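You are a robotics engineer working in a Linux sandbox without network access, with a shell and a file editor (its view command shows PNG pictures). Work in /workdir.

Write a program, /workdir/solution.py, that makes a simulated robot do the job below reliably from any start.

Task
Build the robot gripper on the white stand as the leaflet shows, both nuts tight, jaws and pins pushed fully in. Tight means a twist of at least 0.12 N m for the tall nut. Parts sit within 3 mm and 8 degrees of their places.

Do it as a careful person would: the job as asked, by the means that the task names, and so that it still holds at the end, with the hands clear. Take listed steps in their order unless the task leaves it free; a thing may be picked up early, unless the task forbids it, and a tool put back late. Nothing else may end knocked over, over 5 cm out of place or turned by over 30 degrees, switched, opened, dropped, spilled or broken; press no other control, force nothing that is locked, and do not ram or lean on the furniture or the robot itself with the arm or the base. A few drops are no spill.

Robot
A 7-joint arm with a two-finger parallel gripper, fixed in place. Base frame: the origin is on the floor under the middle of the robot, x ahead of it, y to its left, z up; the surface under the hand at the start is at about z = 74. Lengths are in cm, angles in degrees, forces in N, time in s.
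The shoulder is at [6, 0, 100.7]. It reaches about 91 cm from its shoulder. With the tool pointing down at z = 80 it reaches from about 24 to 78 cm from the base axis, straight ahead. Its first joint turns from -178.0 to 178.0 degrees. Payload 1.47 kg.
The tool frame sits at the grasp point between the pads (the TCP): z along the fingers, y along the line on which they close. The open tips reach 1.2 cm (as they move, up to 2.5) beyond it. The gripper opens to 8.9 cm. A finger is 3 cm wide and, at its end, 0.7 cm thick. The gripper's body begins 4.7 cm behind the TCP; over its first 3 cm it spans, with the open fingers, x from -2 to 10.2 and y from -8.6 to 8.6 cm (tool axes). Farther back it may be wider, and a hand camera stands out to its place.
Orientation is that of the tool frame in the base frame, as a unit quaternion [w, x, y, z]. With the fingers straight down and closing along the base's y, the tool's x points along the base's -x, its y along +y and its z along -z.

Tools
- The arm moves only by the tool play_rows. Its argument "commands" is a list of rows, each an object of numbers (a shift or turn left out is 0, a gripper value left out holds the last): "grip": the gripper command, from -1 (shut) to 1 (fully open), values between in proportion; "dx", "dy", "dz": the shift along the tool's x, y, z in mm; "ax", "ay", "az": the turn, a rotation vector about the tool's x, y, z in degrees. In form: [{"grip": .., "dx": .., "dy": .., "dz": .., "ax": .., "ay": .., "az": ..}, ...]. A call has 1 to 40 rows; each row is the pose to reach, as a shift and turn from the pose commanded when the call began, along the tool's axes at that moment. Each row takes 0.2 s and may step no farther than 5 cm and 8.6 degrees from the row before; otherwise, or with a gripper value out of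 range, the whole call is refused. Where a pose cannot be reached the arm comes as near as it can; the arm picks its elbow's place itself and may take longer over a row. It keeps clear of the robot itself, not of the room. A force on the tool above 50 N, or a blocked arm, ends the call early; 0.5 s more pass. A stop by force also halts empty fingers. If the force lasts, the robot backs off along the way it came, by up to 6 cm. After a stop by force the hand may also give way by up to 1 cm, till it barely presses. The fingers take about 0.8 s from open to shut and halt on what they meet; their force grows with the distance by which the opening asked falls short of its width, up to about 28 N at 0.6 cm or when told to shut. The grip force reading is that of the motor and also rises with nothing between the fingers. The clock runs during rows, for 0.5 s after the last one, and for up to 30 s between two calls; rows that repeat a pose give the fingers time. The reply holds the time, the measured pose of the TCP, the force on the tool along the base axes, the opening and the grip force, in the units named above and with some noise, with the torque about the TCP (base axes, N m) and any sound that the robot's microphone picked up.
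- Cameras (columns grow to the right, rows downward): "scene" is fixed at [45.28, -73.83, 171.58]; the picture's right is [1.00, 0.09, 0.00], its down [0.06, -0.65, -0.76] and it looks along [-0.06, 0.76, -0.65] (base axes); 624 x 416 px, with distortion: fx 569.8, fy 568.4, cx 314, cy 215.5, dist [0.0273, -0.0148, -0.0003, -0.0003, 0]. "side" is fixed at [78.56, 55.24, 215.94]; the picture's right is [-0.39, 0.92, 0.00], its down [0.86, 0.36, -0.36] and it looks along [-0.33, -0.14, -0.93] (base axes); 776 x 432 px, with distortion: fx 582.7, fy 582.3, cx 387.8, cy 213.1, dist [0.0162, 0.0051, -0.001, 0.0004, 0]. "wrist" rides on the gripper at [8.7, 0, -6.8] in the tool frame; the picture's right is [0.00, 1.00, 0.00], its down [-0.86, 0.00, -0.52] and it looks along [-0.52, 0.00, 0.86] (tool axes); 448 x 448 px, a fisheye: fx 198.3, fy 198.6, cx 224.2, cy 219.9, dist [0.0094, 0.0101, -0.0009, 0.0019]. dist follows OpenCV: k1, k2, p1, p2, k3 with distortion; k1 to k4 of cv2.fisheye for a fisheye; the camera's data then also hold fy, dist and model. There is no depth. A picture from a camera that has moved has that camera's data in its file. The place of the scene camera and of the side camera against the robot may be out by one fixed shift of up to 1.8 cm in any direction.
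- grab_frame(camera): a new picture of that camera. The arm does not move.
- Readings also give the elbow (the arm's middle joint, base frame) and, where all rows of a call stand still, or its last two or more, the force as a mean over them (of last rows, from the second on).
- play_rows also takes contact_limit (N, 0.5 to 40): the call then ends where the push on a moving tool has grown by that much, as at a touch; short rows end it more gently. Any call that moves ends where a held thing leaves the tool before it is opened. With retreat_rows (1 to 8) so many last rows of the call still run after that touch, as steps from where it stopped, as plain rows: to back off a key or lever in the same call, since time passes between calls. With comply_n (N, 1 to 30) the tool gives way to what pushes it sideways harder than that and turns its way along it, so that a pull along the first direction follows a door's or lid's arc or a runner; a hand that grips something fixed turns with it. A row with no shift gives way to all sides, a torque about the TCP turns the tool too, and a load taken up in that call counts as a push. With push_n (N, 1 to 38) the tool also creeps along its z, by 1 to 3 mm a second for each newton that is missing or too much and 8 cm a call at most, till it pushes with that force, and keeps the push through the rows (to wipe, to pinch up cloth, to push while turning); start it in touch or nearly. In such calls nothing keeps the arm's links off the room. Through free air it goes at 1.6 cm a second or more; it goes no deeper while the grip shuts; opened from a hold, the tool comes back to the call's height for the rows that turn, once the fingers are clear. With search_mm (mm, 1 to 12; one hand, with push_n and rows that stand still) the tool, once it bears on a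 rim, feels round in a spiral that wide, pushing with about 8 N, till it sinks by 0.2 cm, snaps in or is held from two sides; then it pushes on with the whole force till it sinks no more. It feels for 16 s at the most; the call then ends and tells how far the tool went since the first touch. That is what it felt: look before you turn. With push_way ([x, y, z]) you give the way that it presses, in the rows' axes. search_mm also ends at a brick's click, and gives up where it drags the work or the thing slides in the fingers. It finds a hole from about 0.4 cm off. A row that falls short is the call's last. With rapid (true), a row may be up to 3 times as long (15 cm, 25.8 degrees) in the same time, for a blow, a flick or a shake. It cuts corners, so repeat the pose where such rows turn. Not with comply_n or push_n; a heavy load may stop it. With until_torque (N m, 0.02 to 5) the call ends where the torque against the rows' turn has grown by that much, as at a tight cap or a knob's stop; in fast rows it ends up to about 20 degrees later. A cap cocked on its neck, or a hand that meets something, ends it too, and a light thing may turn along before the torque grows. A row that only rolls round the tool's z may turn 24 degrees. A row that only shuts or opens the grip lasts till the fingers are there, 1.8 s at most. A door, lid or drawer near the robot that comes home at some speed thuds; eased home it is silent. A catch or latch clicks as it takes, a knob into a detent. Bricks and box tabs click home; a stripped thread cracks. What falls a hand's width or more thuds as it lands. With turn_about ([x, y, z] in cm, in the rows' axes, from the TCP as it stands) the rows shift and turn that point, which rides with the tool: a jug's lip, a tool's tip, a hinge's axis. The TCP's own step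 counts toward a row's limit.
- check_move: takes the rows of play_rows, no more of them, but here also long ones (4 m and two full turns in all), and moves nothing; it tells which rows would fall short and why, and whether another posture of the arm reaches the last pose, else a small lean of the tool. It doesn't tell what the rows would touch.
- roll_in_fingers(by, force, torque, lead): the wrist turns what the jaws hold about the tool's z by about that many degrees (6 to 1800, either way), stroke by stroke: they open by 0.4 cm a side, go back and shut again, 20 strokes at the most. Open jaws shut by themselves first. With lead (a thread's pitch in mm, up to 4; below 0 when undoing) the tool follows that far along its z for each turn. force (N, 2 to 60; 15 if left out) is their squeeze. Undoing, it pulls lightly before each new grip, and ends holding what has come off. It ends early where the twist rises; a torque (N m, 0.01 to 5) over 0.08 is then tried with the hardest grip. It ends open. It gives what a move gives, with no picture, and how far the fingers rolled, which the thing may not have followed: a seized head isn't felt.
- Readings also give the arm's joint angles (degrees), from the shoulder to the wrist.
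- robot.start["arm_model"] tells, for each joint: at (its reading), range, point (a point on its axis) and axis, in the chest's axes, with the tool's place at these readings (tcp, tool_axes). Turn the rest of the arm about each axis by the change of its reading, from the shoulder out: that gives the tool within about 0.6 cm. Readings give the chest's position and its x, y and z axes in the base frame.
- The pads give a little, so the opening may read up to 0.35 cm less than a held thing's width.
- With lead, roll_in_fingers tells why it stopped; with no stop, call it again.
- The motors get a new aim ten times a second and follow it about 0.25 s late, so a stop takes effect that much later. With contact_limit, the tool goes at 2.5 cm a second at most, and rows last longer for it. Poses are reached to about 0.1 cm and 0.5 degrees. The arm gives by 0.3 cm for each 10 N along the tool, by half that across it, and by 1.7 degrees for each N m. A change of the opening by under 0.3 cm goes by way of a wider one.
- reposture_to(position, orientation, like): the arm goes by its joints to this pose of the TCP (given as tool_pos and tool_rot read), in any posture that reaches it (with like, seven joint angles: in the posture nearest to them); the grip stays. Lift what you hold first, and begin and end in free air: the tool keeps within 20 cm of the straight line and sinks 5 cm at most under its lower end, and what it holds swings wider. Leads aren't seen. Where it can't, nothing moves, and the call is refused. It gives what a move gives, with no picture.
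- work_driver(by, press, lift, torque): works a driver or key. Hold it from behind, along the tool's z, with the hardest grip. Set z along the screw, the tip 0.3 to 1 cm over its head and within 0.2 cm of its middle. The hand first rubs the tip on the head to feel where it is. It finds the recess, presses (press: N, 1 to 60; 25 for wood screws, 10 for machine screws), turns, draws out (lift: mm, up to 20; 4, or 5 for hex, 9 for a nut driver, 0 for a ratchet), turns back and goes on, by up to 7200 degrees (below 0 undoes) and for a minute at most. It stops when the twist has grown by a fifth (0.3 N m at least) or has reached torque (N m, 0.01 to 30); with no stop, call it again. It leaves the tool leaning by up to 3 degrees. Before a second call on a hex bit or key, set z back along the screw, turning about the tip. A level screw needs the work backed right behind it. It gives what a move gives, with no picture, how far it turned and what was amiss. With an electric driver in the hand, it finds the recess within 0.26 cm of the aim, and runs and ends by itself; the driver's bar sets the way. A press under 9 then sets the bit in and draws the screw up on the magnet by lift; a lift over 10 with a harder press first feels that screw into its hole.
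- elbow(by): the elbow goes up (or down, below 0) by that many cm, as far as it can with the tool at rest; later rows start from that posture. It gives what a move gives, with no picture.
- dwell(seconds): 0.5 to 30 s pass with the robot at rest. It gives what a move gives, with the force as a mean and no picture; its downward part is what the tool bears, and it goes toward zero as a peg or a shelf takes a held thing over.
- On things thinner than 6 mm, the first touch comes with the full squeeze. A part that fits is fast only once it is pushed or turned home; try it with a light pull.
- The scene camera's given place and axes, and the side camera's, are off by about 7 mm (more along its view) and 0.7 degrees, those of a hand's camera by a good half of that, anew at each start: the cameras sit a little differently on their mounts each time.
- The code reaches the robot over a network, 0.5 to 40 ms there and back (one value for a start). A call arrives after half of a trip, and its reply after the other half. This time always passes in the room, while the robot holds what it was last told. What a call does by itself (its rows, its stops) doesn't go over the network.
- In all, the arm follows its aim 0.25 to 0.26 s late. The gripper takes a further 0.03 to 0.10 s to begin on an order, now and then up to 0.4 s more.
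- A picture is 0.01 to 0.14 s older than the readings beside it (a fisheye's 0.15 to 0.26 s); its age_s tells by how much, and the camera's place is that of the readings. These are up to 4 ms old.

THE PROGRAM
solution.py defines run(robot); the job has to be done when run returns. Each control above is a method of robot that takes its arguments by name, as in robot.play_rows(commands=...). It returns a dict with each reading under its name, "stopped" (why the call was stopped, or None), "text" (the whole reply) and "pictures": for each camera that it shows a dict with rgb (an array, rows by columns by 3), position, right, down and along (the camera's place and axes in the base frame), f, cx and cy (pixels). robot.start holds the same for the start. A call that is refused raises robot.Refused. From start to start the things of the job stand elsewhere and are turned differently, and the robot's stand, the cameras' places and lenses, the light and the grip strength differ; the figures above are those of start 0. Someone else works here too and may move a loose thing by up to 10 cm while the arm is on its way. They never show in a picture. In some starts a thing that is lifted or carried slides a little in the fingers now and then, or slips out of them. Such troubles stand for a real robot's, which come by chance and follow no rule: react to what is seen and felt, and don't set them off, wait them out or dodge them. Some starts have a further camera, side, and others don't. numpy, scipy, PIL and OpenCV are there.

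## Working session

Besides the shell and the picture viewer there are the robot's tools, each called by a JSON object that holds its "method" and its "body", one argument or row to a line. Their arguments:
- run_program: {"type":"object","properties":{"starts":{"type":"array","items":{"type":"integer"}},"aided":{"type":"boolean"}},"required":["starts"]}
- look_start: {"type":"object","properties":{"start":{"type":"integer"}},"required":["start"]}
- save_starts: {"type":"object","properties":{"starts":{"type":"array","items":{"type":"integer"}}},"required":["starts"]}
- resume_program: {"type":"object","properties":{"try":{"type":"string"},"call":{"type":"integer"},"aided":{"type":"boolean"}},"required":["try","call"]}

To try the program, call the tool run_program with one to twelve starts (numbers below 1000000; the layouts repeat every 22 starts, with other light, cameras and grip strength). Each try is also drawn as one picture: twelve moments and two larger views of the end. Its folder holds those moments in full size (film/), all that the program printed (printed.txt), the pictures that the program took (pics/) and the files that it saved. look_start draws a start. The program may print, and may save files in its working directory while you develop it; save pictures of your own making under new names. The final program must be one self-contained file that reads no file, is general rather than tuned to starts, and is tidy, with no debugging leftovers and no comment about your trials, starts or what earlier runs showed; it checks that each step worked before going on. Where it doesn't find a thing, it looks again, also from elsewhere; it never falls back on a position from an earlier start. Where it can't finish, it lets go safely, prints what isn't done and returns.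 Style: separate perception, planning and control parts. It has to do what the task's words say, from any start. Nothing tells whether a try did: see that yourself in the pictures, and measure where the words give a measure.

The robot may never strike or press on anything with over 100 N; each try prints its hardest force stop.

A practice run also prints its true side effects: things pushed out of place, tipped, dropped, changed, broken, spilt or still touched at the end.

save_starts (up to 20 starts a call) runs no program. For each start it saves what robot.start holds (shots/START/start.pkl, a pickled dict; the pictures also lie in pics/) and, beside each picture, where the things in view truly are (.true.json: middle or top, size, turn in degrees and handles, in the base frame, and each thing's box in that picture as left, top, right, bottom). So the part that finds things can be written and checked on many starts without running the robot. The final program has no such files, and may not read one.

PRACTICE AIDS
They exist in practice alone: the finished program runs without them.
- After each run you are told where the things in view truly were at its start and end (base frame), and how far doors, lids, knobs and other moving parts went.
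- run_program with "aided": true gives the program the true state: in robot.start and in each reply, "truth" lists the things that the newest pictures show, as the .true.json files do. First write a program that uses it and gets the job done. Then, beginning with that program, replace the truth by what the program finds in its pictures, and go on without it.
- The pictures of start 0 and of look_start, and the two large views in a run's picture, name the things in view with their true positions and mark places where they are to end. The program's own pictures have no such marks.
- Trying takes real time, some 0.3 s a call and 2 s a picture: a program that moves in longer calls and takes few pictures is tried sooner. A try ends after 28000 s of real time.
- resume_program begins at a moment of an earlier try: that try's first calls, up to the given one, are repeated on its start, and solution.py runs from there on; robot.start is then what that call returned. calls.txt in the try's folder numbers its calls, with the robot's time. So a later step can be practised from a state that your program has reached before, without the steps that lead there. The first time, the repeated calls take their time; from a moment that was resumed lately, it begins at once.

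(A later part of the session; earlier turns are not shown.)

```bash
cd /workdir; cat src/30_kinematics.py src/31_grasps.py
```

```text
# ======================================================================================
# Planning
# ======================================================================================

class Kinematics:
    """The arm's geometry, and its posture with the elbow on top for any pose of the tool."""

    def __init__(self, start):
        model, chest = start["arm_model"], np.array(start["chest position"])
        self.first_joints, self.limits = np.array(model["at"]), np.array(model["range"])
        self.points, self.axes = model["point"] + chest, unit(model["axis"])
        self.first_tool = frame(*unit(model["tool_axes"])[1:], model["tcp"] + chest)
        self.shoulder = self.points[1]
        upright = [link[0] for link in self._links(np.zeros((1, 7)))]
        elbow, wrist = (apply(upright[i], self.points[i]) for i in (3, 5))
        tool = upright[-1] @ self.first_tool
        self.upper_arm, self.forearm = (complex(z, x) for x, _, z in (elbow - self.shoulder,
                                                                      wrist - elbow))
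        self.hand, self.hinge_in_tool = tool[:3, 3] - wrist, tool[1, :3]

    def _links(self, joints):
        link = np.eye(4)
        for point, axis, angles in zip(self.points, self.axes, (joints - self.first_joints).T):
            link = link @ turn_about(point, angles[:, None] * axis)
            yield link

    def tool_poses(self, joints):
        return list(self._links(joints))[-1] @ self.first_tool

    def postures(self, poses):
        """The joint angles for each pose, and how awkward they are (infinite if out of reach)."""
        def angle_about(axis, a, b):
            return np.arctan2(dot(np.cross(a, b), axis), dot(a, b))

        z = poses[..., :3, 2]
        flange = poses[..., :3, 3] - self.hand[2] * z - self.shoulder
        hinge = unit(np.cross(Z, flange))
        upper, lower = self.upper_arm, self.forearm
        for _ in range(6):
            wrist = flange - self.hand[0] * unit(np.cross(hinge, z))
            out = unit(wrist * (1, 1, 0))
            side = np.cross(Z, out)
            target = wrist[..., 2] + 1j * dot(wrist, out)
            stretch = (abs(target) ** 2 - abs(upper) ** 2 - abs(lower) ** 2) / abs(2 * upper * lower)
            bend = np.arccos(np.clip(stretch, -1, 1)) + np.angle(upper / lower)
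            lean = np.angle(target / (upper + lower * np.exp(1j * bend)))
            along = np.cos(lean + bend)[..., None] * Z + np.sin(lean + bend)[..., None] * out
            wanted = unit(np.cross(along, z))
            miss = wanted * np.sign(dot(wanted, side))[..., None] - hinge
            hinge = unit(hinge + 0.8 * miss)
        joints = np.degrees([np.arctan2(out[..., 1], out[..., 0]), lean, 0 * lean, bend,
                             angle_about(along, side, hinge), angle_about(hinge, along, z),
                             angle_about(z, hinge, poses[..., :3, :3] @ self.hinge_in_tool)])
        strain = (3 * np.maximum(stretch, 0) ** 10 + 0.5 * (joints[6] / 170) ** 4
                  + (joints[4] / 80) ** 4 + (np.maximum(25 - abs(joints[5]), 0) / 15) ** 2
                  + 1.5 * (joints[5] < 0))
        joints = np.moveaxis(joints, 0, -1)
        reached = (np.all((joints > self.limits[:, 0] + 4) & (joints < self.limits[:, 1] - 4), -1)
                   & (stretch < 0.98) & (dot(miss, miss) < 0.002))
        return joints, np.where(reached, strain, np.inf)


def box_distance(points, low, high):
    """The signed distance of points from a box."""
    outside = np.maximum(low - points, points - high)
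    return np.linalg.norm(np.maximum(outside, 0), axis=-1) + np.minimum(outside.max(-1), 0)


@cache
def hand_points(gap, spacing):
    """Points on the edges of the hand."""
    half = np.vstack([box_edges(box, spacing) for box in hand_boxes(gap)])
    return np.unique(np.vstack([half, half * (1, -1, 1)]), axis=0)


FLIGHT_HEIGHT = TABLE_Z + 7.5
FLIGHT_MARGIN = 1.6
AMPLE_ROOM = 0.4
BODY_MARGINS = np.float32([0, 0, 0, 0.15, 0.2, 0.3, 0.3, 0.6, 0.6, 0.6, 1.0])[:, None]


class Obstacles:
    """How far the hand keeps from the known things, leaving some parts out of account."""

    def __init__(self, scene, *without):
        self.scene, self.without = scene, without
        self.things = [thing for thing in scene.things(*without) if thing[0] not in MATS]

    @cached_property
    def skyline(self):
        return self.scene.skyline(*self.without)

    @cached_property
    def _cubes(self):
        """Points on the things, the middles of the 1 cm cubes that hold them, and each point's cube."""
        cloud = self.scene.cloud(*self.without)
        cells = np.round(cloud)
        _, first, cubes = np.unique(cells @ (1e6, 1e3, 1), return_index=True, return_inverse=True)
        return cloud, cells[first], cubes

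    def in_free_air(self, tools, points):
        """For each pose of the tool, whether these points of its frame are well clear of all."""
        points = apply(tools, points)
        free = points[..., 2].min(-1) > FLIGHT_HEIGHT
        for solid, pose in self.things:
            if apply(pose, solid.middle)[2] + solid.reach + FLIGHT_MARGIN > FLIGHT_HEIGHT:
                local = apply(inverse(pose), points[free])
                distances = (solid.distance(local) - 1.5 if solid is LEAFLET
                             else box_distance(local, solid.low, solid.high))
                free[free] = distances.min(-1) > FLIGHT_MARGIN
        return free

    def clearance(self, tool, gap, sweep=0.0):
        """The hand's distance from the nearest thing, up to AMPLE_ROOM, as it moves back along
        its fingers by a sweep. The table counts for the hand's body only."""
        low, high = np.moveaxis(hand_boxes(gap)[:, :, None], 1, 0)
        low[..., 2] -= sweep
        to_tool = inverse(tool).astype(np.float32)

        def distances(points):
            local = apply(to_tool, points)
            local[:, 1] = np.abs(local[:, 1])
            return (box_distance(local, low, high) - BODY_MARGINS).min(0)

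        cloud, middles, cubes = self._cubes
        near = np.linalg.norm(middles - apply(tool, -6 * Z), axis=1) < 14
        near[near] = distances(middles[near]) < AMPLE_ROOM + 0.87
        body = hand_points(OPEN_GAP, 3.0)
        body = apply(tool, body[body[:, 2] < -4.6])
        return min(distances(cloud[near[cubes]]).min(initial=AMPLE_ROOM),
                   body[:, 2].min() - TABLE_Z - 1.3,
                   LEAFLET.blocks[0].distance(apply(inverse(self.scene.leaflet), body)).min() - 1.8)


def raised(pose, height):
    """The pose, lifted to a height if it lies below that."""
    return shift(0, 0, max(0, height - pose[2, 3])) @ pose


def joint_path_is_free(kinematics, obstacles, begin, end, points):
    count = 2 + int(np.abs((end - begin) * (1, 1, 1, 1, 0.5, 0.5, 0.2)).max() / 2)
    return obstacles.in_free_air(kinematics.tool_poses(np.linspace(begin, end, count)), points).all()


def joint_stops(kinematics, begin, end):
    """Postures that split a swing of the joints into pieces in which the tool strays little."""
    places = kinematics.tool_poses(np.linspace(begin, end, 15))[:, :3, 3]
    strays = np.linalg.norm(places - np.linspace(places[0], places[-1], 15), axis=1)
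    if strays.max() < 15 and places[:, 2].min() > places[[0, -1], 2].min() - 3:
        return [end]
    middle = (begin + end) / 2
    return joint_stops(kinematics, begin, middle) + joint_stops(kinematics, middle, end)


def flight_height(kinematics, obstacles, begin, end, points):
    """The least height at which the joints can swing the tool from over one pose to over
    another, or None."""
    for height in min(begin[2, 3], end[2, 3]) + np.arange(0, 30, 1.5):
        joints, strain = kinematics.postures(np.array([raised(begin, height), raised(end, height)]))
        if np.isfinite(strain[1]) and joint_path_is_free(kinematics, obstacles, *joints, points):
            return height
    return None


DOWN = turn(180 * Y)


def waiting_pose(stand):
    """A pose high over the stand, clear of everything."""
    return stand @ shift(0, -4, 25) @ turn(-90 * Z) @ DOWN


def survey_poses(kinematics, stand):
    """Poses in two rows high over the table, from which the hand's camera sees all of it."""
    columns = np.linspace(-38, 38, 5)
    poses = [stand @ shift(x, y, 20) @ turn(yaw * Z) @ DOWN
             for xs, y, yaw in ((columns, -5, 90), (columns[::-1], 6, -90)) for x in xs]
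    for pose in poses:
        out = (pose[:3, 3] - kinematics.shoulder) * (1, 1, 0)
        pose = shift(unit(out) * np.clip(np.linalg.norm(out), 30, 66) - out) @ pose
        choices = pose @ turn(np.array([0, 25, -25])[:, None] * Z)
        yield choices[(kinematics.postures(choices)[1] + (0, 0.2, 0.2)).argmin()]


def viewpoints(kinematics, obstacles, target, slant=30, count=3, distance=16.5):
    """Poses of the tool from which its camera looks at a point from several sides, as nearly
    as may be at this distance and at this angle from the vertical."""
    outward = unit(np.cross(target - kinematics.shoulder, Z))
    yaw, lean, farther = lattice(np.arange(0, 360, 15), (0, 12, 24, 34), (0, 1.5, 3, 6, 10, 14)
                                 ).reshape(-1, 3, 1).transpose(1, 0, 2)
    sight = apply(CAMERA_IN_TOOL, (distance + farther) * Z)
    poses = (shift(target) @ turn(lean * outward) @ turn(yaw * Z) @ DOWN @ turn((30 - slant) * Y)
             @ shift(-sight))
    joints, strain = kinematics.postures(poses)
    costs = strain + 0.02 * lean[:, 0] + 0.12 * farther[:, 0]
    within = np.isfinite(costs)
    costs[within] += np.where(obstacles.in_free_air(shift(0, 0, -0.4) @ poses[within],
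                                                    hand_points(OPEN_GAP, 4.0)), 0, np.inf)
    eyes = apply(poses, CAMERA_IN_TOOL[None, :3, 3])[:, 0] - target
    wanted = 1.7 * max(slant, 15) * np.sin(np.pi / max(count, 2))
    chosen = []
    while len(chosen) < count and np.isfinite(costs.min()):
        chosen.append(costs.argmin())
        costs += 6 * np.maximum(1 - angle_between(eyes, eyes[chosen[-1]]) / wanted, 0)
    return poses[sorted(chosen, key=lambda index: joints[index, 6])]
PAD_HALF_WIDTH = 1.5


@dataclass
class Grip:
    """Two opposite faces of a part: the ends, along one axis, of a box in the part's frame."""
    axis: int
    low: tuple
    high: tuple
    cost: float = 0.0


def round_grip(diameter, bottom, top, cost=0.0):
    return Grip(1, (0, -diameter / 2, bottom), (0, diameter / 2, top), cost)


def end_grip(length, x, y, middle=0.0):
    return Grip(2, (middle - x, -y, 0), (middle + x, y, length), 3)


GRIPS = {
    "adapter": [Grip(0, (-2.8, -2.9, 0), (2.8, 2.9, 1.0)),
                Grip(1, (-1.5, -4.2, 0), (1.5, 4.2, 1.0), 3)],
    "gasket": [Grip(0, (-2.4, -3.3, 0), (2.4, 3.3, 0.2)),
               Grip(1, (-1.8, -3.9, 0), (1.8, 3.9, 0.2), 1.5)],
    "housing": [Grip(0, (-2.4, -3.3, 0), (2.4, 3.3, 3.6)),
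                Grip(1, (-1.8, -3.9, 0), (1.8, 3.9, 3.6), 1), end_grip(3.6, 2.4, 3.9)],
    "sensor": [round_grip(1.48, 1.9, 4.15), round_grip(1.0, 0.1, 1.9, 3), end_grip(4.3, 0.3, 0.3)],
    "spring": [round_grip(3.0, 0, 1.55), end_grip(1.55, 1.1, 1.1)],
    "piston": [round_grip(1.18, 1.0, 3.25), round_grip(3.18, 0.15, 0.9, 2), end_grip(3.4, 0.3, 0.3)],
    "guide": [Grip(1, (-4.3, -1.58, 0.6), (4.3, 1.58, 1.9)),
              Grip(1, (-1.8, -3.9, 0), (1.8, 3.9, 0.6), 1),
              Grip(1, (2.4, -1.58, 0), (5.6, 1.58, 0.6), 2),
              Grip(0, (-2.4, 1.6, 0), (2.4, 3.3, 0.6), 3)],
    "nut": [round_grip(1.6, 1.2, 2.52), end_grip(2.6, 0.4, 0.4)],
    "jaw": [Grip(1, (-1.7, -1.1, 1.35), (1.7, 1.1, 2.25)),
            Grip(0, (-1.7, -1.1, 0), (1.7, 1.1, 2.25), 1),
            *(Grip(axis, (-0.6, -0.6, 2.25), (0.6, 0.6, 3.8), 1) for axis in (0, 1)),
            end_grip(4.0, 0.45, 0.45)],
    "finger": [Grip(1, (-1.1, -1.05, 0), (0.2, 1.05, 4.6)),
               Grip(0, (-1.1, -1.05, 0), (1.1, 1.05, 2.6), 0.5), end_grip(6.3, 0.25, 0.55, -0.45)],
    "pin": [round_grip(1.38, 2.5, 3.95), round_grip(0.45, 0.15, 2.5, 3), end_grip(4.1, 0.2, 0.2)],
    "pad": [Grip(axis, (-1.2, -1.1, 0), (0.8, 1.1, 2.0), float(axis != 1)) for axis in range(3)]}


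@lru_cache(maxsize=2)
def grasps(kind):
    """The ways to hold a part: tool poses in its frame, widths held and costs."""
    poses, widths, costs = map(np.concatenate, zip(*(
        grasps_by(kind.solid, grip, pitch) for grip in GRIPS[kind.name]
        for pitch in range(0, 1 if (kind.symmetry, grip.axis) == (ROUND, 2) else 360, 15))))
    poses = np.vstack([poses, poses @ turn(180 * Z)]).astype(np.float32)
    return poses, np.tile(widths, 2), np.tile(costs - costs.min(), 2)


def grasps_by(solid, grip, pitch):
    """The grasps by one grip that come from one direction. A grasp is the cheaper, the farther
    the pads reach over the faces and the nearer they hold to the part's middle."""
    low, high = np.array(grip.low), np.array(grip.high)
    width, centre = (high - low)[grip.axis], (low + high) / 2
    base = frame(np.eye(3)[grip.axis], -X if grip.axis == 2 else -Z, centre) @ turn(pitch * Y)
    face = lattice(*(np.linspace(a, b, 1 + 14 * (b > a and i != grip.axis))
                     for i, (a, b) in enumerate(zip(low, high)))).reshape(-1, 3)
    x, _, z = apply(inverse(base), face).T
    depths = np.r_[np.arange(z.max(), z.min() + 0.15, -max(0.15, np.ptp(z) / 11)), z.max() + (0.3, 0.55)]
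    offset, depth = lattice(np.arange(-6, 7) * 0.4, depths).reshape(-1, 2).T
    inside = np.minimum(PAD_HALF_WIDTH - np.abs(x - offset[:, None]), depth[:, None] - z)
    shares = (inside > 0.02) / np.maximum((inside > 0.02).sum(1, keepdims=True), 1)
    spread = np.sqrt(np.abs(shares @ (x * x + z * z) - (shares @ x) ** 2 - (shares @ z) ** 2))
    bite = inside.max(1)
    costs = (grip.cost + 0.6 / np.clip(bite, 0.05, 1.3) + 0.2 / np.clip(spread, 0.02, 0.8)
             + 0.3 * np.abs(shares @ x) + 0.25 * np.abs(offset) + 0.1 * (depth - shares @ z))
    origins = offset[:, None] * X + (depth - tip_reach(width))[:, None] * Z
    good = (bite >= min(0.27, solid.high[2] - 0.01)) & (spread > 0.13)
    points = apply(inverse(base), solid.points[:700])
    points[:, 1] = np.abs(points[:, 1])
    points = points[(points[:, 1] > width / 2 + 0.05) | (points[:, 2] < origins[:, 2].max() - 4)]
    for gap in (width, min(width + 1.2, OPEN_GAP)):
        for box in hand_boxes(gap)[[0, 2, 6]]:
            good[good] = box_distance(points - origins[good, None], *box).min(1, initial=1) > 0.15
    return base @ shift(origins[good]), np.full(good.sum(), width), costs[good]


def equivalents(kind, pose):
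    """The poses in which a part fills the same space. For a round part, the first has a level y."""
    if kind.symmetry == ROUND and abs(pose[2, 2]) < 0.9999:
        pose = frame(unit(np.cross(Z, pose[:3, 2])), pose[:3, 2], pose[:3, 3])
    return pose @ turn(np.linspace(0, 360, kind.symmetry or 24, endpoint=False)[:, None] * Z)


STEEPEST_LEAN = 62
BACK_OFF = 3.5
LEAST_ROOM = 0.05


@dataclass
class Hold:
    """The hand at a part: the poses of both, the width held and the opening to come or go with."""
    part: np.ndarray
    tool: np.ndarray
    width: float
    opening: float
    cost: float


class Site:
    """A place where a part is taken or left, in any one of some poses. With the part the hand
    moves along a way (a vector that points away); without it, along its fingers."""

    def __init__(self, kinematics, obstacles, kind, poses, way=4 * Z, steepest=STEEPEST_LEAN,
                 choices=None):
        self.kinematics, self.obstacles, self.poses, self.way = kinematics, obstacles, poses, way
        self.grasps, self.widths, self.grasp_costs = choices or grasps(kind)
        self.holds = {}
        leans = np.degrees(np.arccos(np.clip(-self.grasps[:, :3, 2] @ poses[:, 2, :3].T, -1, 1)))
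        self.costs = np.full(leans.shape, np.inf)
        for width in np.unique(self.widths):
            pairs = np.argwhere((leans <= steepest) & (self.widths == width)[:, None])
            for first in range(0, len(pairs), 2000):
                grasp, pose = pairs[first:first + 2000].T
                self.costs[grasp, pose] = self._rough_costs(poses[pose] @ self.grasps[grasp], width)
        self.costs += (leans / 40) ** 2 + leans / 60

    def _rough_costs(self, tools, width):
        """What reach and the things under the fingertips add to the cost."""
        sides = width / 2 + np.array([0.1, 0.65])
        tips = lattice(np.linspace(-1.55, 1.55, 7), np.r_[sides, -sides], [tip_reach(width)])
        tips = apply(tools, tips.reshape(-1, 3))
        heights = (tips[..., 2] - self.obstacles.skyline(tips)).min(1)
        costs = np.where(heights > -0.03, 6 * np.maximum(0.2 - heights, 0), np.inf)
        costs[np.isfinite(costs)] += self.kinematics.postures(tools[np.isfinite(costs)])[1]
        return costs

    def hold(self, grasp):
        """A good hold with one of the grasps, or None if the hand has no room for it."""
        if grasp not in self.holds:
            holds = []
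            for pose in np.argsort(self.costs[grasp]):
                least = min([hold.cost for hold in holds], default=np.inf)
                if self.costs[grasp, pose] + 0.15 * len(holds) >= least:
                    break
                holds += filter(None, [self._fit_hand(grasp, pose)])
            self.holds[grasp] = min(holds, key=lambda hold: hold.cost, default=None)
        return self.holds[grasp]

    def is_open(self):
        """Whether the hand has room for any grasp."""
        return plan_transfer(self, self) is not None

    def _fit_hand(self, grasp, pose):
        tool, width = self.poses[pose] @ self.grasps[grasp], self.widths[grasp]
        shut = AMPLE_ROOM
        for share in np.linspace(0, 1, 3):
            shut = min(shut, self.obstacles.clearance(shift(share * self.way) @ tool, width))
            if shut < LEAST_ROOM:
                return None
        prices = []
        for opening in np.unique(np.minimum(width + np.array([0.5, 0.8, 1.3]), OPEN_GAP))[::-1]:
            room = min(shut, self.obstacles.clearance(tool, opening, BACK_OFF))
            if room >= LEAST_ROOM:
                prices.append((0.12 / room + 0.35 / (opening - width) - 0.56, opening))
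            if room == shut:
                break
        if not prices:
            return None
        price, opening = min(prices)
        behind = tool @ shift(-BACK_OFF * Z)
        ends = np.array([shift(self.way) @ tool, behind, raised(tool, TABLE_Z + 20)])
        if (np.isinf(self.kinematics.postures(ends)[1]).any()
                or any(self.obstacles.clearance(shift(up * Z) @ behind, opening) < LEAST_ROOM for up in (2, 5))):
            return None
        return Hold(self.poses[pose], tool, width, opening, self.costs[grasp, pose] + price)


@dataclass
class Transfer:
    take: Hold
    leave: Hold
    cost: float


def plan_transfer(source, target, limit=np.inf):
    """The cheapest way to bring a part from one site to another in one grasp, or None."""
    bounds = source.grasp_costs + source.costs.min(1) + target.costs.min(1)
    best, slack = None, 0.0
    for grasp in np.argsort(bounds)[:400]:
        if bounds[grasp] + slack >= limit:
            break
        if (take := source.hold(grasp)) and (leave := target.hold(grasp)):
            cost = source.grasp_costs[grasp] + take.cost + leave.cost
            slack += 0.05
            if cost < limit:
                best, limit = Transfer(take, leave, cost), cost
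    return best


def free_spots(kinematics, scene, part, count):
    """Level places with room all round, within easy reach and away from the table's edge."""
    spots = apply(scene.stand, lattice(np.arange(-40, 41, 1.5), np.arange(-10, 12, 1.5), [0]).reshape(-1, 3))
    patch = lattice(*[np.linspace(-1, 1, 15) * (part.kind.solid.reach + 0.7)] * 2, [0]).reshape(-1, 3)
    heights = scene.ground(spots[:, None] + rotate(scene.stand, patch), -2)
    spots[:, 2] = heights.max(1)
    spots = spots[np.ptp(heights, axis=1) < 0.05]
    room = np.min([solid.distance(apply(inverse(pose), spots + Z)) - 4 * (solid in (STAND, LEAFLET))
                   for solid, pose in scene.things(part) if solid not in MATS], axis=0)
    reach = np.linalg.norm((spots - kinematics.shoulder)[:, :2], axis=1)
    merits = (np.minimum(room - part.kind.solid.reach, 5) - ((reach - 51) / 9) ** 2
              - 0.01 * np.linalg.norm(spots - scene.stand[:3, 3], axis=1))
    for _ in range(count):
        spot = spots[merits.argmax()]
        merits[np.linalg.norm(spots - spot, axis=1) < 8] = -np.inf
        yield spot


def settled(kind, pose, scene):
    """The pose, lowered till the part touches the ground."""
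    points = apply(pose, kind.solid.points)
    return shift(0, 0, -(points[:, 2] - scene.ground(points)).min()) @ pose


def resting_poses(kind, rest, spot, stand):
    """Poses of a part that lies on a spot with one direction up, turned in all ways."""
    attitude = turn(swing(rest, Z)) @ shift(-kind.solid.middle)
    attitude = shift(0, 0, -apply(attitude, kind.solid.points)[:, 2].min()) @ attitude
    yaws = rotation_vector(stand)[2] + np.arange(0, 360, 30)
    poses = shift(spot) @ turn(yaws[:, None] * Z) @ attitude
    if abs(rest[2]) == 1:
        return poses
    spins = np.linspace(0, 360, kind.symmetry or 8, endpoint=False)
    return (poses[:, None] @ turn(spins[:, None] * Z)).reshape(-1, 4, 4)
```

```bash
cd /workdir; cat src/32_steps.py src/40_arm.py src/41_hand.py
```

```text
@dataclass(eq=False)
class Step:
    """One step of the leaflet: a part goes to its seat, which is given in the frame of the part
    that an earlier step has fitted, or else in the stand's."""
    title: str
    kind: str
    seat: np.ndarray
    travel: float                  # from where the part may first touch to where it is let go
    support: str = None
    way: tuple = (0, 0, -1)        # the direction in which it goes in
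    push: float = 8.0
    drop: float = 0.0              # how far from its seat it is let go
    screwed: bool = False
    tail: tuple = None             # where to push a part that has to be fully in
    slant: float = 42              # from how far off the vertical the result is best seen

    def seat_in(self, scene):
        return self._base(scene) @ self.seat

    def way_in(self, scene):
        return rotate(self._base(scene), np.array(self.way, float))

    def misfit(self, part, scene):
        """How far a part is short of its seat, how far beside its way there, and how far turned."""
        seat, way = self.seat_in(scene), self.way_in(scene)
        offset = apply(seat, part.kind.solid.middle) - part.middle
        return (offset @ way, np.linalg.norm(np.cross(offset, way)),
                attitude_difference(part.kind, part.pose, seat))

    def is_seated(self, part, scene):
        short, beside, turned = self.misfit(part, scene)
        return abs(short) < 0.2 and beside < 0.3 and turned < 7

    def has_begun(self, part, scene):
        """Whether a part is on its way in."""
        short, beside, turned = self.misfit(part, scene)
        return -0.5 < short < self.travel + self.drop - 0.3 and beside < 0.4 and turned < 15

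    def poses_on_way(self, scene):
        """The poses that the part goes through, from its seat outward."""
        shorts = np.arange(0, self.travel + self.drop + 0.2, 0.3)
        return shift(-shorts[:, None] * self.way_in(scene)) @ self.seat_in(scene)

    def squared(self, pose, scene):
        """The seat, moved sideways and turned about the vertical as far as a measured pose is."""
        kind, seat = KINDS[self.kind], self.seat_in(scene)
        pose = min(equivalents(kind, pose), key=lambda pose: separation(pose, seat)[1])
        yaw = rotation_vector(pose @ inverse(seat)) * Z * (kind.symmetry != ROUND)
        middle = apply(seat, kind.solid.middle)
        return (shift((apply(pose, kind.solid.middle) - middle) * (1, 1, 0))
                @ turn_about(middle, yaw) @ seat)

    def pushing_pose(self, kinematics, scene):
        """The pose in which the edge of the shut fingers touches the fitted part from behind."""
        way = self.way_in(scene)
        touch = apply(scene.fitted[self.title].pose, self.tail)
        tool = frame(np.cross(Z, way), -Z, touch - 1.55 * way + (tip_reach(0) - 0.4) * Z)
        tools = np.array([tool, tool @ HALF_TURN])
        return tools[kinematics.postures(tools)[1].argmin()]

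    def _base(self, scene):
        return scene.fitted[self.support].pose if self.support else scene.stand


HALF_TURN = turn(180 * Z)
PIN_SEAT = shift(0, 1.45, 0.85) @ turn(90 * X)
JAW_TAIL, PIN_TAIL = (1.7, 0, 1.95), (0, 0, 4.1)
STEPS = (
    Step("adapter plate", "adapter", shift(0, 0, 0), 6.95),
    Step("gasket", "gasket", shift(0, 0, 1.1), 5.15, push=0, drop=0.7),
    Step("housing", "housing", shift(0, 0, 1.31), 5.65),
    Step("sensor", "sensor", shift(BOSS) @ shift(0, 0, 0.42), 1.75, "housing"),
    Step("spring", "spring", shift(0, 0, 0.6), 0.7, "housing", push=0, drop=2.3, slant=18),
    Step("piston", "piston", shift(0, 0, 2.2), 1.4, "housing", push=4, slant=25),
    Step("jaw guide", "guide", shift(0, 0, 4.94), 2.0),
    Step("front nut", "nut", shift(STUDS[0]) @ shift(0, 0, 5.6), 0.7, drop=0.65, screwed=True),
    Step("back nut", "nut", shift(STUDS[1]) @ shift(0, 0, 5.6), 0.7, drop=0.65, screwed=True),
    Step("right jaw", "jaw", shift(2.28, 0, 0.62), 3.7, "jaw guide", (-1, 0, 0), 14, tail=JAW_TAIL),
    Step("left jaw", "jaw", shift(-2.28, 0, 0.62) @ HALF_TURN, 3.7, "jaw guide", (1, 0, 0), 14,
         tail=JAW_TAIL),
    Step("right finger", "finger", shift(0, 0, 2.25), 1.75, "right jaw", push=12),
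    Step("left finger", "finger", shift(0, 0, 2.25), 1.75, "left jaw", push=12),
    Step("right pin", "pin", PIN_SEAT, 2.5, "right finger", (0, 1, 0), 14, tail=PIN_TAIL),
    Step("left pin", "pin", HALF_TURN @ PIN_SEAT, 2.5, "left finger", (0, -1, 0), 14, tail=PIN_TAIL),
    Step("right pad", "pad", shift(-0.45, 0, 4.6), 1.7, "right finger", push=14),
    Step("left pad", "pad", shift(-0.45, 0, 4.6), 1.7, "left finger", push=14))

EASY_COST = 4.5
REGRASP_COST = 2.0
RELEASE_HEIGHTS = (0, 0.4, 0.8)


@dataclass
class Move:
    """What to do next: a part's transfer, to its seat or only to a better place on the table."""
    part: Part
    transfer: Transfer
    final: bool = False


class Planner:
    """Chooses the moves that bring the parts to their seats."""

    def __init__(self, kinematics, scene):
        self.kinematics, self.scene = kinematics, scene

    def part_for(self, step):
        """The part to use for a step: of two alike, the one nearer to the seat."""
        seat = step.seat_in(self.scene)[:3, 3]
        parts = [part for part in self.scene.parts
                 if part.kind.name == step.kind and part not in self.scene.fitted.values()]
        return min(parts, key=lambda part: -1 if part.pose is None else np.linalg.norm(part.middle - seat))

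    def next_move(self, step, part):
        """The move that brings a step's part to its seat, or else one that prepares for that."""
        seat_pose = step.seat_in(self.scene)
        if step.has_begun(part, self.scene):
            transfer = plan_transfer(self._source(part), self._seat(step, part))
            return transfer and Move(part, self._without_turning(part, transfer), True)
        for other in self._in_the_way(part, part.pose, 5 * Z) + self._in_the_way(
                part, seat_pose, -(step.travel + step.drop + 1) * step.way_in(self.scene)):
            if transfer := self.set_aside(other):
                return Move(other, transfer)
        source, seat = self._source(part), self._seat(step, part)
        direct = plan_transfer(source, seat)
        if direct and direct.cost < EASY_COST:
            return Move(part, direct, True)
        if transfer := self._set_ready(part, source, seat, direct.cost if direct else np.inf):
            return Move(part, transfer)
        if direct:
            return Move(part, direct, True)
        if transfer := self._turn_over(part, source, seat):
            return Move(part, transfer)

        def nearness(other):
            return min(np.linalg.norm(other.middle - place) for place in (part.middle, seat_pose[:3, 3]))

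        for other in sorted(self.scene.loose(), key=nearness):
            if other is not part and nearness(other) < 6 + other.kind.solid.reach:
                if transfer := self.set_aside(other):
                    return Move(other, transfer)
        return None

    def set_aside(self, part):
        """A transfer to a free spot that leaves the part as nearly upright as one grasp can."""
        return next(self._to_free_spots(part, self._source(part), part.kind.rests), None)

    def put_back(self, part, in_hand, width):
        """A hold with which the part in the hand can be left on a free spot."""
        choices = inverse(in_hand)[None], np.array([width]), np.zeros(1)
        places = self._free_poses(part, (*part.kind.rests, -in_hand[2, :3]))
        holds = (self._site(part, shift(height * Z) @ poses, choices=choices).hold(0)
                 for poses, height in product(places, RELEASE_HEIGHTS))
        return next(filter(None, holds), None)

    def will_be_walled_in(self, part):
        """Whether a part lies so near the stand that the growing gripper will hinder its taking."""
        if np.linalg.norm((part.middle - self.scene.stand[:3, 3])[:2]) > 10 + part.kind.solid.reach:
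            return False
        later = Scene(self.scene.stand, self.scene.leaflet, [part])
        planner = Planner(self.kinematics, later)
        now = planner.set_aside(part)
        last = max(index for index, step in enumerate(STEPS) if step.kind == part.kind.name)
        for step in STEPS[:last]:
            later.fitted[step.title] = Part(KINDS[step.kind], step.seat_in(later))
            later.parts.append(later.fitted[step.title])
        then = planner.set_aside(part)
        return now is not None and (then is None or then.cost > now.cost + 1)

    def _site(self, part, poses, **options):
        return Site(self.kinematics, Obstacles(self.scene, part), part.kind, poses, **options)

    def _source(self, part):
        return self._site(part, equivalents(part.kind, part.pose))

    def _seat(self, step, part):
        way = step.way_in(self.scene)
        poses = equivalents(part.kind, shift(-step.drop * way) @ step.seat_in(self.scene))
        site = self._site(part, poses, way=-(step.travel + 1) * way, steepest=1 if step.screwed else 50)
        if step.screwed:
            site.costs[np.abs(site.grasps[:, 0, 3]) > 0.01] = np.inf
        return site

    @staticmethod
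    def _without_turning(part, transfer):
        """The transfer with the part taken from the same side as it is left."""
        leave = transfer.leave
        pose = shift(part.middle - apply(leave.part, part.kind.solid.middle)) @ leave.part
        return replace(transfer, take=replace(leave, part=pose, tool=pose @ inverse(leave.part) @ leave.tool))

    def _free_poses(self, part, rests):
        spots = list(free_spots(self.kinematics, self.scene, part, 2))
        return [resting_poses(part.kind, rest, spot, self.scene.stand)
                for rest, spot in product(rests, spots)]

    def _to_free_spots(self, part, source, rests, limit=np.inf):
        """Transfers that leave a part on a free spot, each in a clearly different way."""
        for poses in self._free_poses(part, rests) if source.is_open() else ():
            while len(poses) and (transfer := self._to_poses(part, source, poses, limit)):
                yield transfer
                poses = poses[[attitude_difference(part.kind, pose, transfer.leave.part) > 70
                               for pose in poses]]

    def _to_poses(self, part, source, poses, limit):
        """A transfer to one of some poses or, if that allows a much better grasp, to just over it."""
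        best = None
        for height in RELEASE_HEIGHTS:
            best = plan_transfer(source, self._site(part, shift(height * Z) @ poses), limit) or best
            limit = min(limit, best.cost if best else np.inf) - 1.2
            if limit < 3:
                break
        return best

    def _after(self, part, transfer):
        return self._site(part, equivalents(part.kind, settled(part.kind, transfer.leave.part, self.scene)))

    def _set_ready(self, part, source, seat, limit=np.inf):
        """A transfer to a free spot from where the part goes to its seat well under a cost limit."""
        transfers = self._to_free_spots(part, source, part.kind.rests[:1], limit + 1)
        return next((transfer for transfer in islice(transfers, 4)
                     if plan_transfer(self._after(part, transfer), seat, limit - REGRASP_COST)), None)

    def _turn_over(self, part, source, seat):
        """A transfer to a free spot from where one more sets the part ready."""
        transfers = self._to_free_spots(part, source, part.kind.rests)
        return next((transfer for transfer in islice(transfers, 12 if seat.is_open() else 0)
                     if self._set_ready(part, self._after(part, transfer), seat)), None)

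    def _in_the_way(self, part, pose, way):
        """The loose parts that this one would upset if it moved from a pose along a way."""
        points = apply(pose, part.kind.solid.points[:300]) + np.linspace(0.1, 1, 10)[:, None, None] * way
        return [other for other in self.scene.loose() if other is not part
                and np.linalg.norm((other.middle - pose[:3, 3])[:2]) < 14
                and other.kind.solid.distance(apply(inverse(other.pose), points)).min() < -0.08]
# ======================================================================================
# Control
# ======================================================================================

GAPS = (0.0, 0.82, 2.19, 4.48, 6.7, 8.9)
GRIP_COMMANDS = (-1.0, -0.8, -0.5, 0.0, 0.5, 1.0)
MOST_ROWS = 40


class Mishap(Exception):
    """Something did not go as planned; the step can be tried again."""


def pose_in(reading):
    w, x, y, z = reading["tool_rot"]
    return shift(reading["tool_pos"]) @ turn(Rotation.from_quat([x, y, z, w]).as_rotvec(degrees=True))


class Arm:
    """The robot's controls in terms of poses in the base frame."""

    def __init__(self, robot):
        self.robot, self.reading = robot, robot.start
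        self.pose = pose_in(robot.start)       # as last commanded
        self.camera_error = np.eye(4)
        self.grey = None

    @property
    def measured(self):
        return pose_in(self.reading)

    @property
    def joints(self):
        return np.array(self.reading["joint angles"])

    @property
    def gap(self):
        return self.reading["finger_gap"]

    def play(self, poses, gap=None, **options):
        """Runs through poses in one call. Returns whether it was stopped on the way."""
        rows = []
        for pose in inverse(self.pose) @ poses:
            values = np.r_[10 * pose[:3, 3], rotation_vector(pose)].tolist()
            rows.append(dict(zip(("dx", "dy", "dz", "ax", "ay", "az"), values)))
        if gap is not None:
            rows[0]["grip"] = float(np.interp(gap, GAPS, GRIP_COMMANDS))
        self.reading = self.robot.play_rows(commands=rows, **options)
        way = np.vstack([self.pose[None], line(self.pose, poses[-1], 0.01, 0.1)])
        distances, angles = separation(self.measured, way)
        if "left the tool" in (self.reading["stopped"] or ""):
            self.pose = self.measured
            raise Mishap("the part has slipped out of the fingers")
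        if "push_n" in options or distances.min() > 0.4:
            self.pose = self.measured
        elif self.reading["stopped"]:
            self.pose = way[(distances + 0.05 * angles).argmin()]
        else:
            self.pose = poses[-1]
        return bool(self.reading["stopped"])

    def move(self, target, step=3.0, rest=0, **options):
        """Goes straight to a pose and rests there for some rows. Returns whether it was stopped."""
        poses = np.array([*line(self.pose, target, step, 7.0), *[target] * rest])
        return any(self.play(poses[first:first + MOST_ROWS], **options)
                   for first in range(0, len(poses), MOST_ROWS))

    def set_gap(self, gap):
        self.play(self.pose[None], gap)

    def press(self, way, force, rows=5, **options):
        """Creeps along a direction till it pushes with a force."""
        self.play(np.array([self.pose] * rows), push_n=force,
                  push_way=(way @ self.pose[:3, :3]).tolist(), **options)

    def swing_to(self, target, joints):
        """Goes by the joints to a pose, with the elbow on top or, if the robot's own body is in
        the way of that, to either side. Returns whether the robot found a way."""
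        x, y, z, w = Rotation.from_matrix(target[:3, :3]).as_quat()
        for aside in (0, 30, 55, 80, -30, -55):
            like = joints + aside * np.sign(joints[0]) * np.array([-1, 0, 1, 0, 0, 0, 0])
            try:
                self.reading = self.robot.reposture_to(
                    position=target[:3, 3].tolist(), orientation=[w, x, y, z], like=like.tolist())
            except self.robot.Refused:
                continue
            self.pose = self.measured if self.reading["stopped"] else target
            if self.reading["stopped"]:
                raise Mishap(self.reading["stopped"])
            return True
        return False

    def roll(self, **options):
        self.reading = self.robot.roll_in_fingers(**options)
        self.pose = self.measured
        return self.reading["stopped"] or ""

    def rest(self, seconds):
        self.reading = self.robot.dwell(seconds=seconds)

    def picture(self):
        """A view from the hand's camera, once the arm has come to rest."""
        self.rest(0.5)
        view = View(self.robot.grab_frame(camera="wrist")["pictures"]["wrist"])
        view.ride_on_hand(self.reading["tool_pos"], self.gap, self.camera_error)
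        view.grey = self.grey
        return view
class Hand:
    """Moves the hand among the things on the table, and takes and leaves parts."""

    def __init__(self, arm, kinematics, scene):
        self.arm, self.kinematics, self.scene = arm, kinematics, scene
        self.held = None          # the part between the fingers
        self.in_hand = None       # its pose in the tool frame
        self.width = None         # the opening at which it is held

    def go(self, target, **options):
        if self.arm.move(target, **options):
            raise Mishap(self.arm.reading["stopped"])

    def fly_to(self, target, gap=None, detour=True):
        """Goes up, over and down to a pose; a new opening is set before the way down."""
        arm, obstacles = self.arm, Obstacles(self.scene)
        points = [hand_points(round(opening), 3.0) for opening in (arm.gap, gap) if opening is not None]
        if self.held:
            points.append(apply(self.in_hand, self.held.kind.solid.points[:60]))
        points = np.vstack(points)
        height = flight_height(self.kinematics, obstacles, arm.pose, target, points)
        if height is None:
            if not detour:
                raise Mishap("there is no free way for the arm")
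            self.fly_to(waiting_pose(self.scene.stand), detour=False)
            self.fly_to(target, gap, detour=False)
            return
        for height in height + np.array([0, 2, 5, 9]):
            joints, strain = self.kinematics.postures(raised(target, height))
            if np.isinf(strain):
                break
            over, posture = raised(target, height), joints
            if arm.pose[2, 3] < height - 0.1:
                self.go(raised(arm.pose, height))
            if joint_path_is_free(self.kinematics, obstacles, arm.joints, posture, points):
                break
        self._swing(over, posture)
        if gap is not None and abs(gap - arm.gap) > 0.1:
            arm.set_gap(gap)
        if over[2, 3] > target[2, 3] + 0.01:
            self.go(target)

    def _swing(self, target, posture):
        stops = joint_stops(self.kinematics, self.arm.joints, posture)
        for pose, joints in zip([*self.kinematics.tool_poses(np.array(stops))[:-1], target], stops):
            if not self.arm.swing_to(pose, joints):
                note("straight", self.arm.joints, joints)
                self.go(pose)
        distance, angle = separation(self.arm.measured, target)
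        if distance > 0.5 or angle > 3:
            raise Mishap("the arm does not reach its aim")

    def hover(self, hold):
        self.fly_to(hold.tool @ shift(-BACK_OFF * Z), hold.opening)

    def grasp(self, part, hold):
        """Comes along the fingers to a part and shuts them on it."""
        arm = self.arm
        arm.move(hold.tool, step=0.5, contact_limit=5)
        if separation(arm.pose, hold.tool)[0] > 0.25:
            note("met", separation(arm.pose, hold.tool)[0], arm.reading["ft_force"])
            self.go(hold.tool @ shift(-BACK_OFF * Z))
            raise Mishap("the fingers met something on their way to the part")
        arm.set_gap(0)
        note("shut", arm.gap, hold.width, (inverse(hold.tool) @ arm.measured)[:3, 3], arm.reading["ft_force"])
        if not -0.45 < arm.gap - hold.width < 0.15:
            arm.set_gap(hold.opening)
            self.go(hold.tool @ shift(-BACK_OFF * Z))
            raise Mishap("the fingers did not close on the part")
        self.held, self.width, self.in_hand = part, arm.gap, inverse(hold.tool) @ hold.part
        self.in_hand[[0, 2], 3] = (inverse(arm.measured) @ hold.part)[[0, 2], 3]
        part.lose()

    def lift(self):
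        self.go(shift(4 * Z) @ self.arm.pose, step=1.0)

    def has_lost_part(self):
        self.arm.rest(1.0)
        return self.arm.gap < max(self.width - 1.0, 0.15)

    def release(self, opening):
        """Lets go and draws back along the fingers."""
        if self.held:
            self.held.pose, self.held = self.arm.measured @ self.in_hand, None
        if abs(opening - self.arm.gap) > 0.1:
            self.arm.set_gap(opening)
        self.go(self.arm.pose @ shift(-BACK_OFF * Z), step=1.2)

    def aim(self, hold):
        """The pose of the tool that brings the held part to where a hold has it."""
        return hold.part @ inverse(self.in_hand)

    def set_down(self, hold):
        self.fly_to(shift(1.8 * Z) @ self.aim(hold))
        self.arm.move(shift(-0.3 * Z) @ self.aim(hold), step=0.25, contact_limit=2.5)
        self.release(hold.opening)
```

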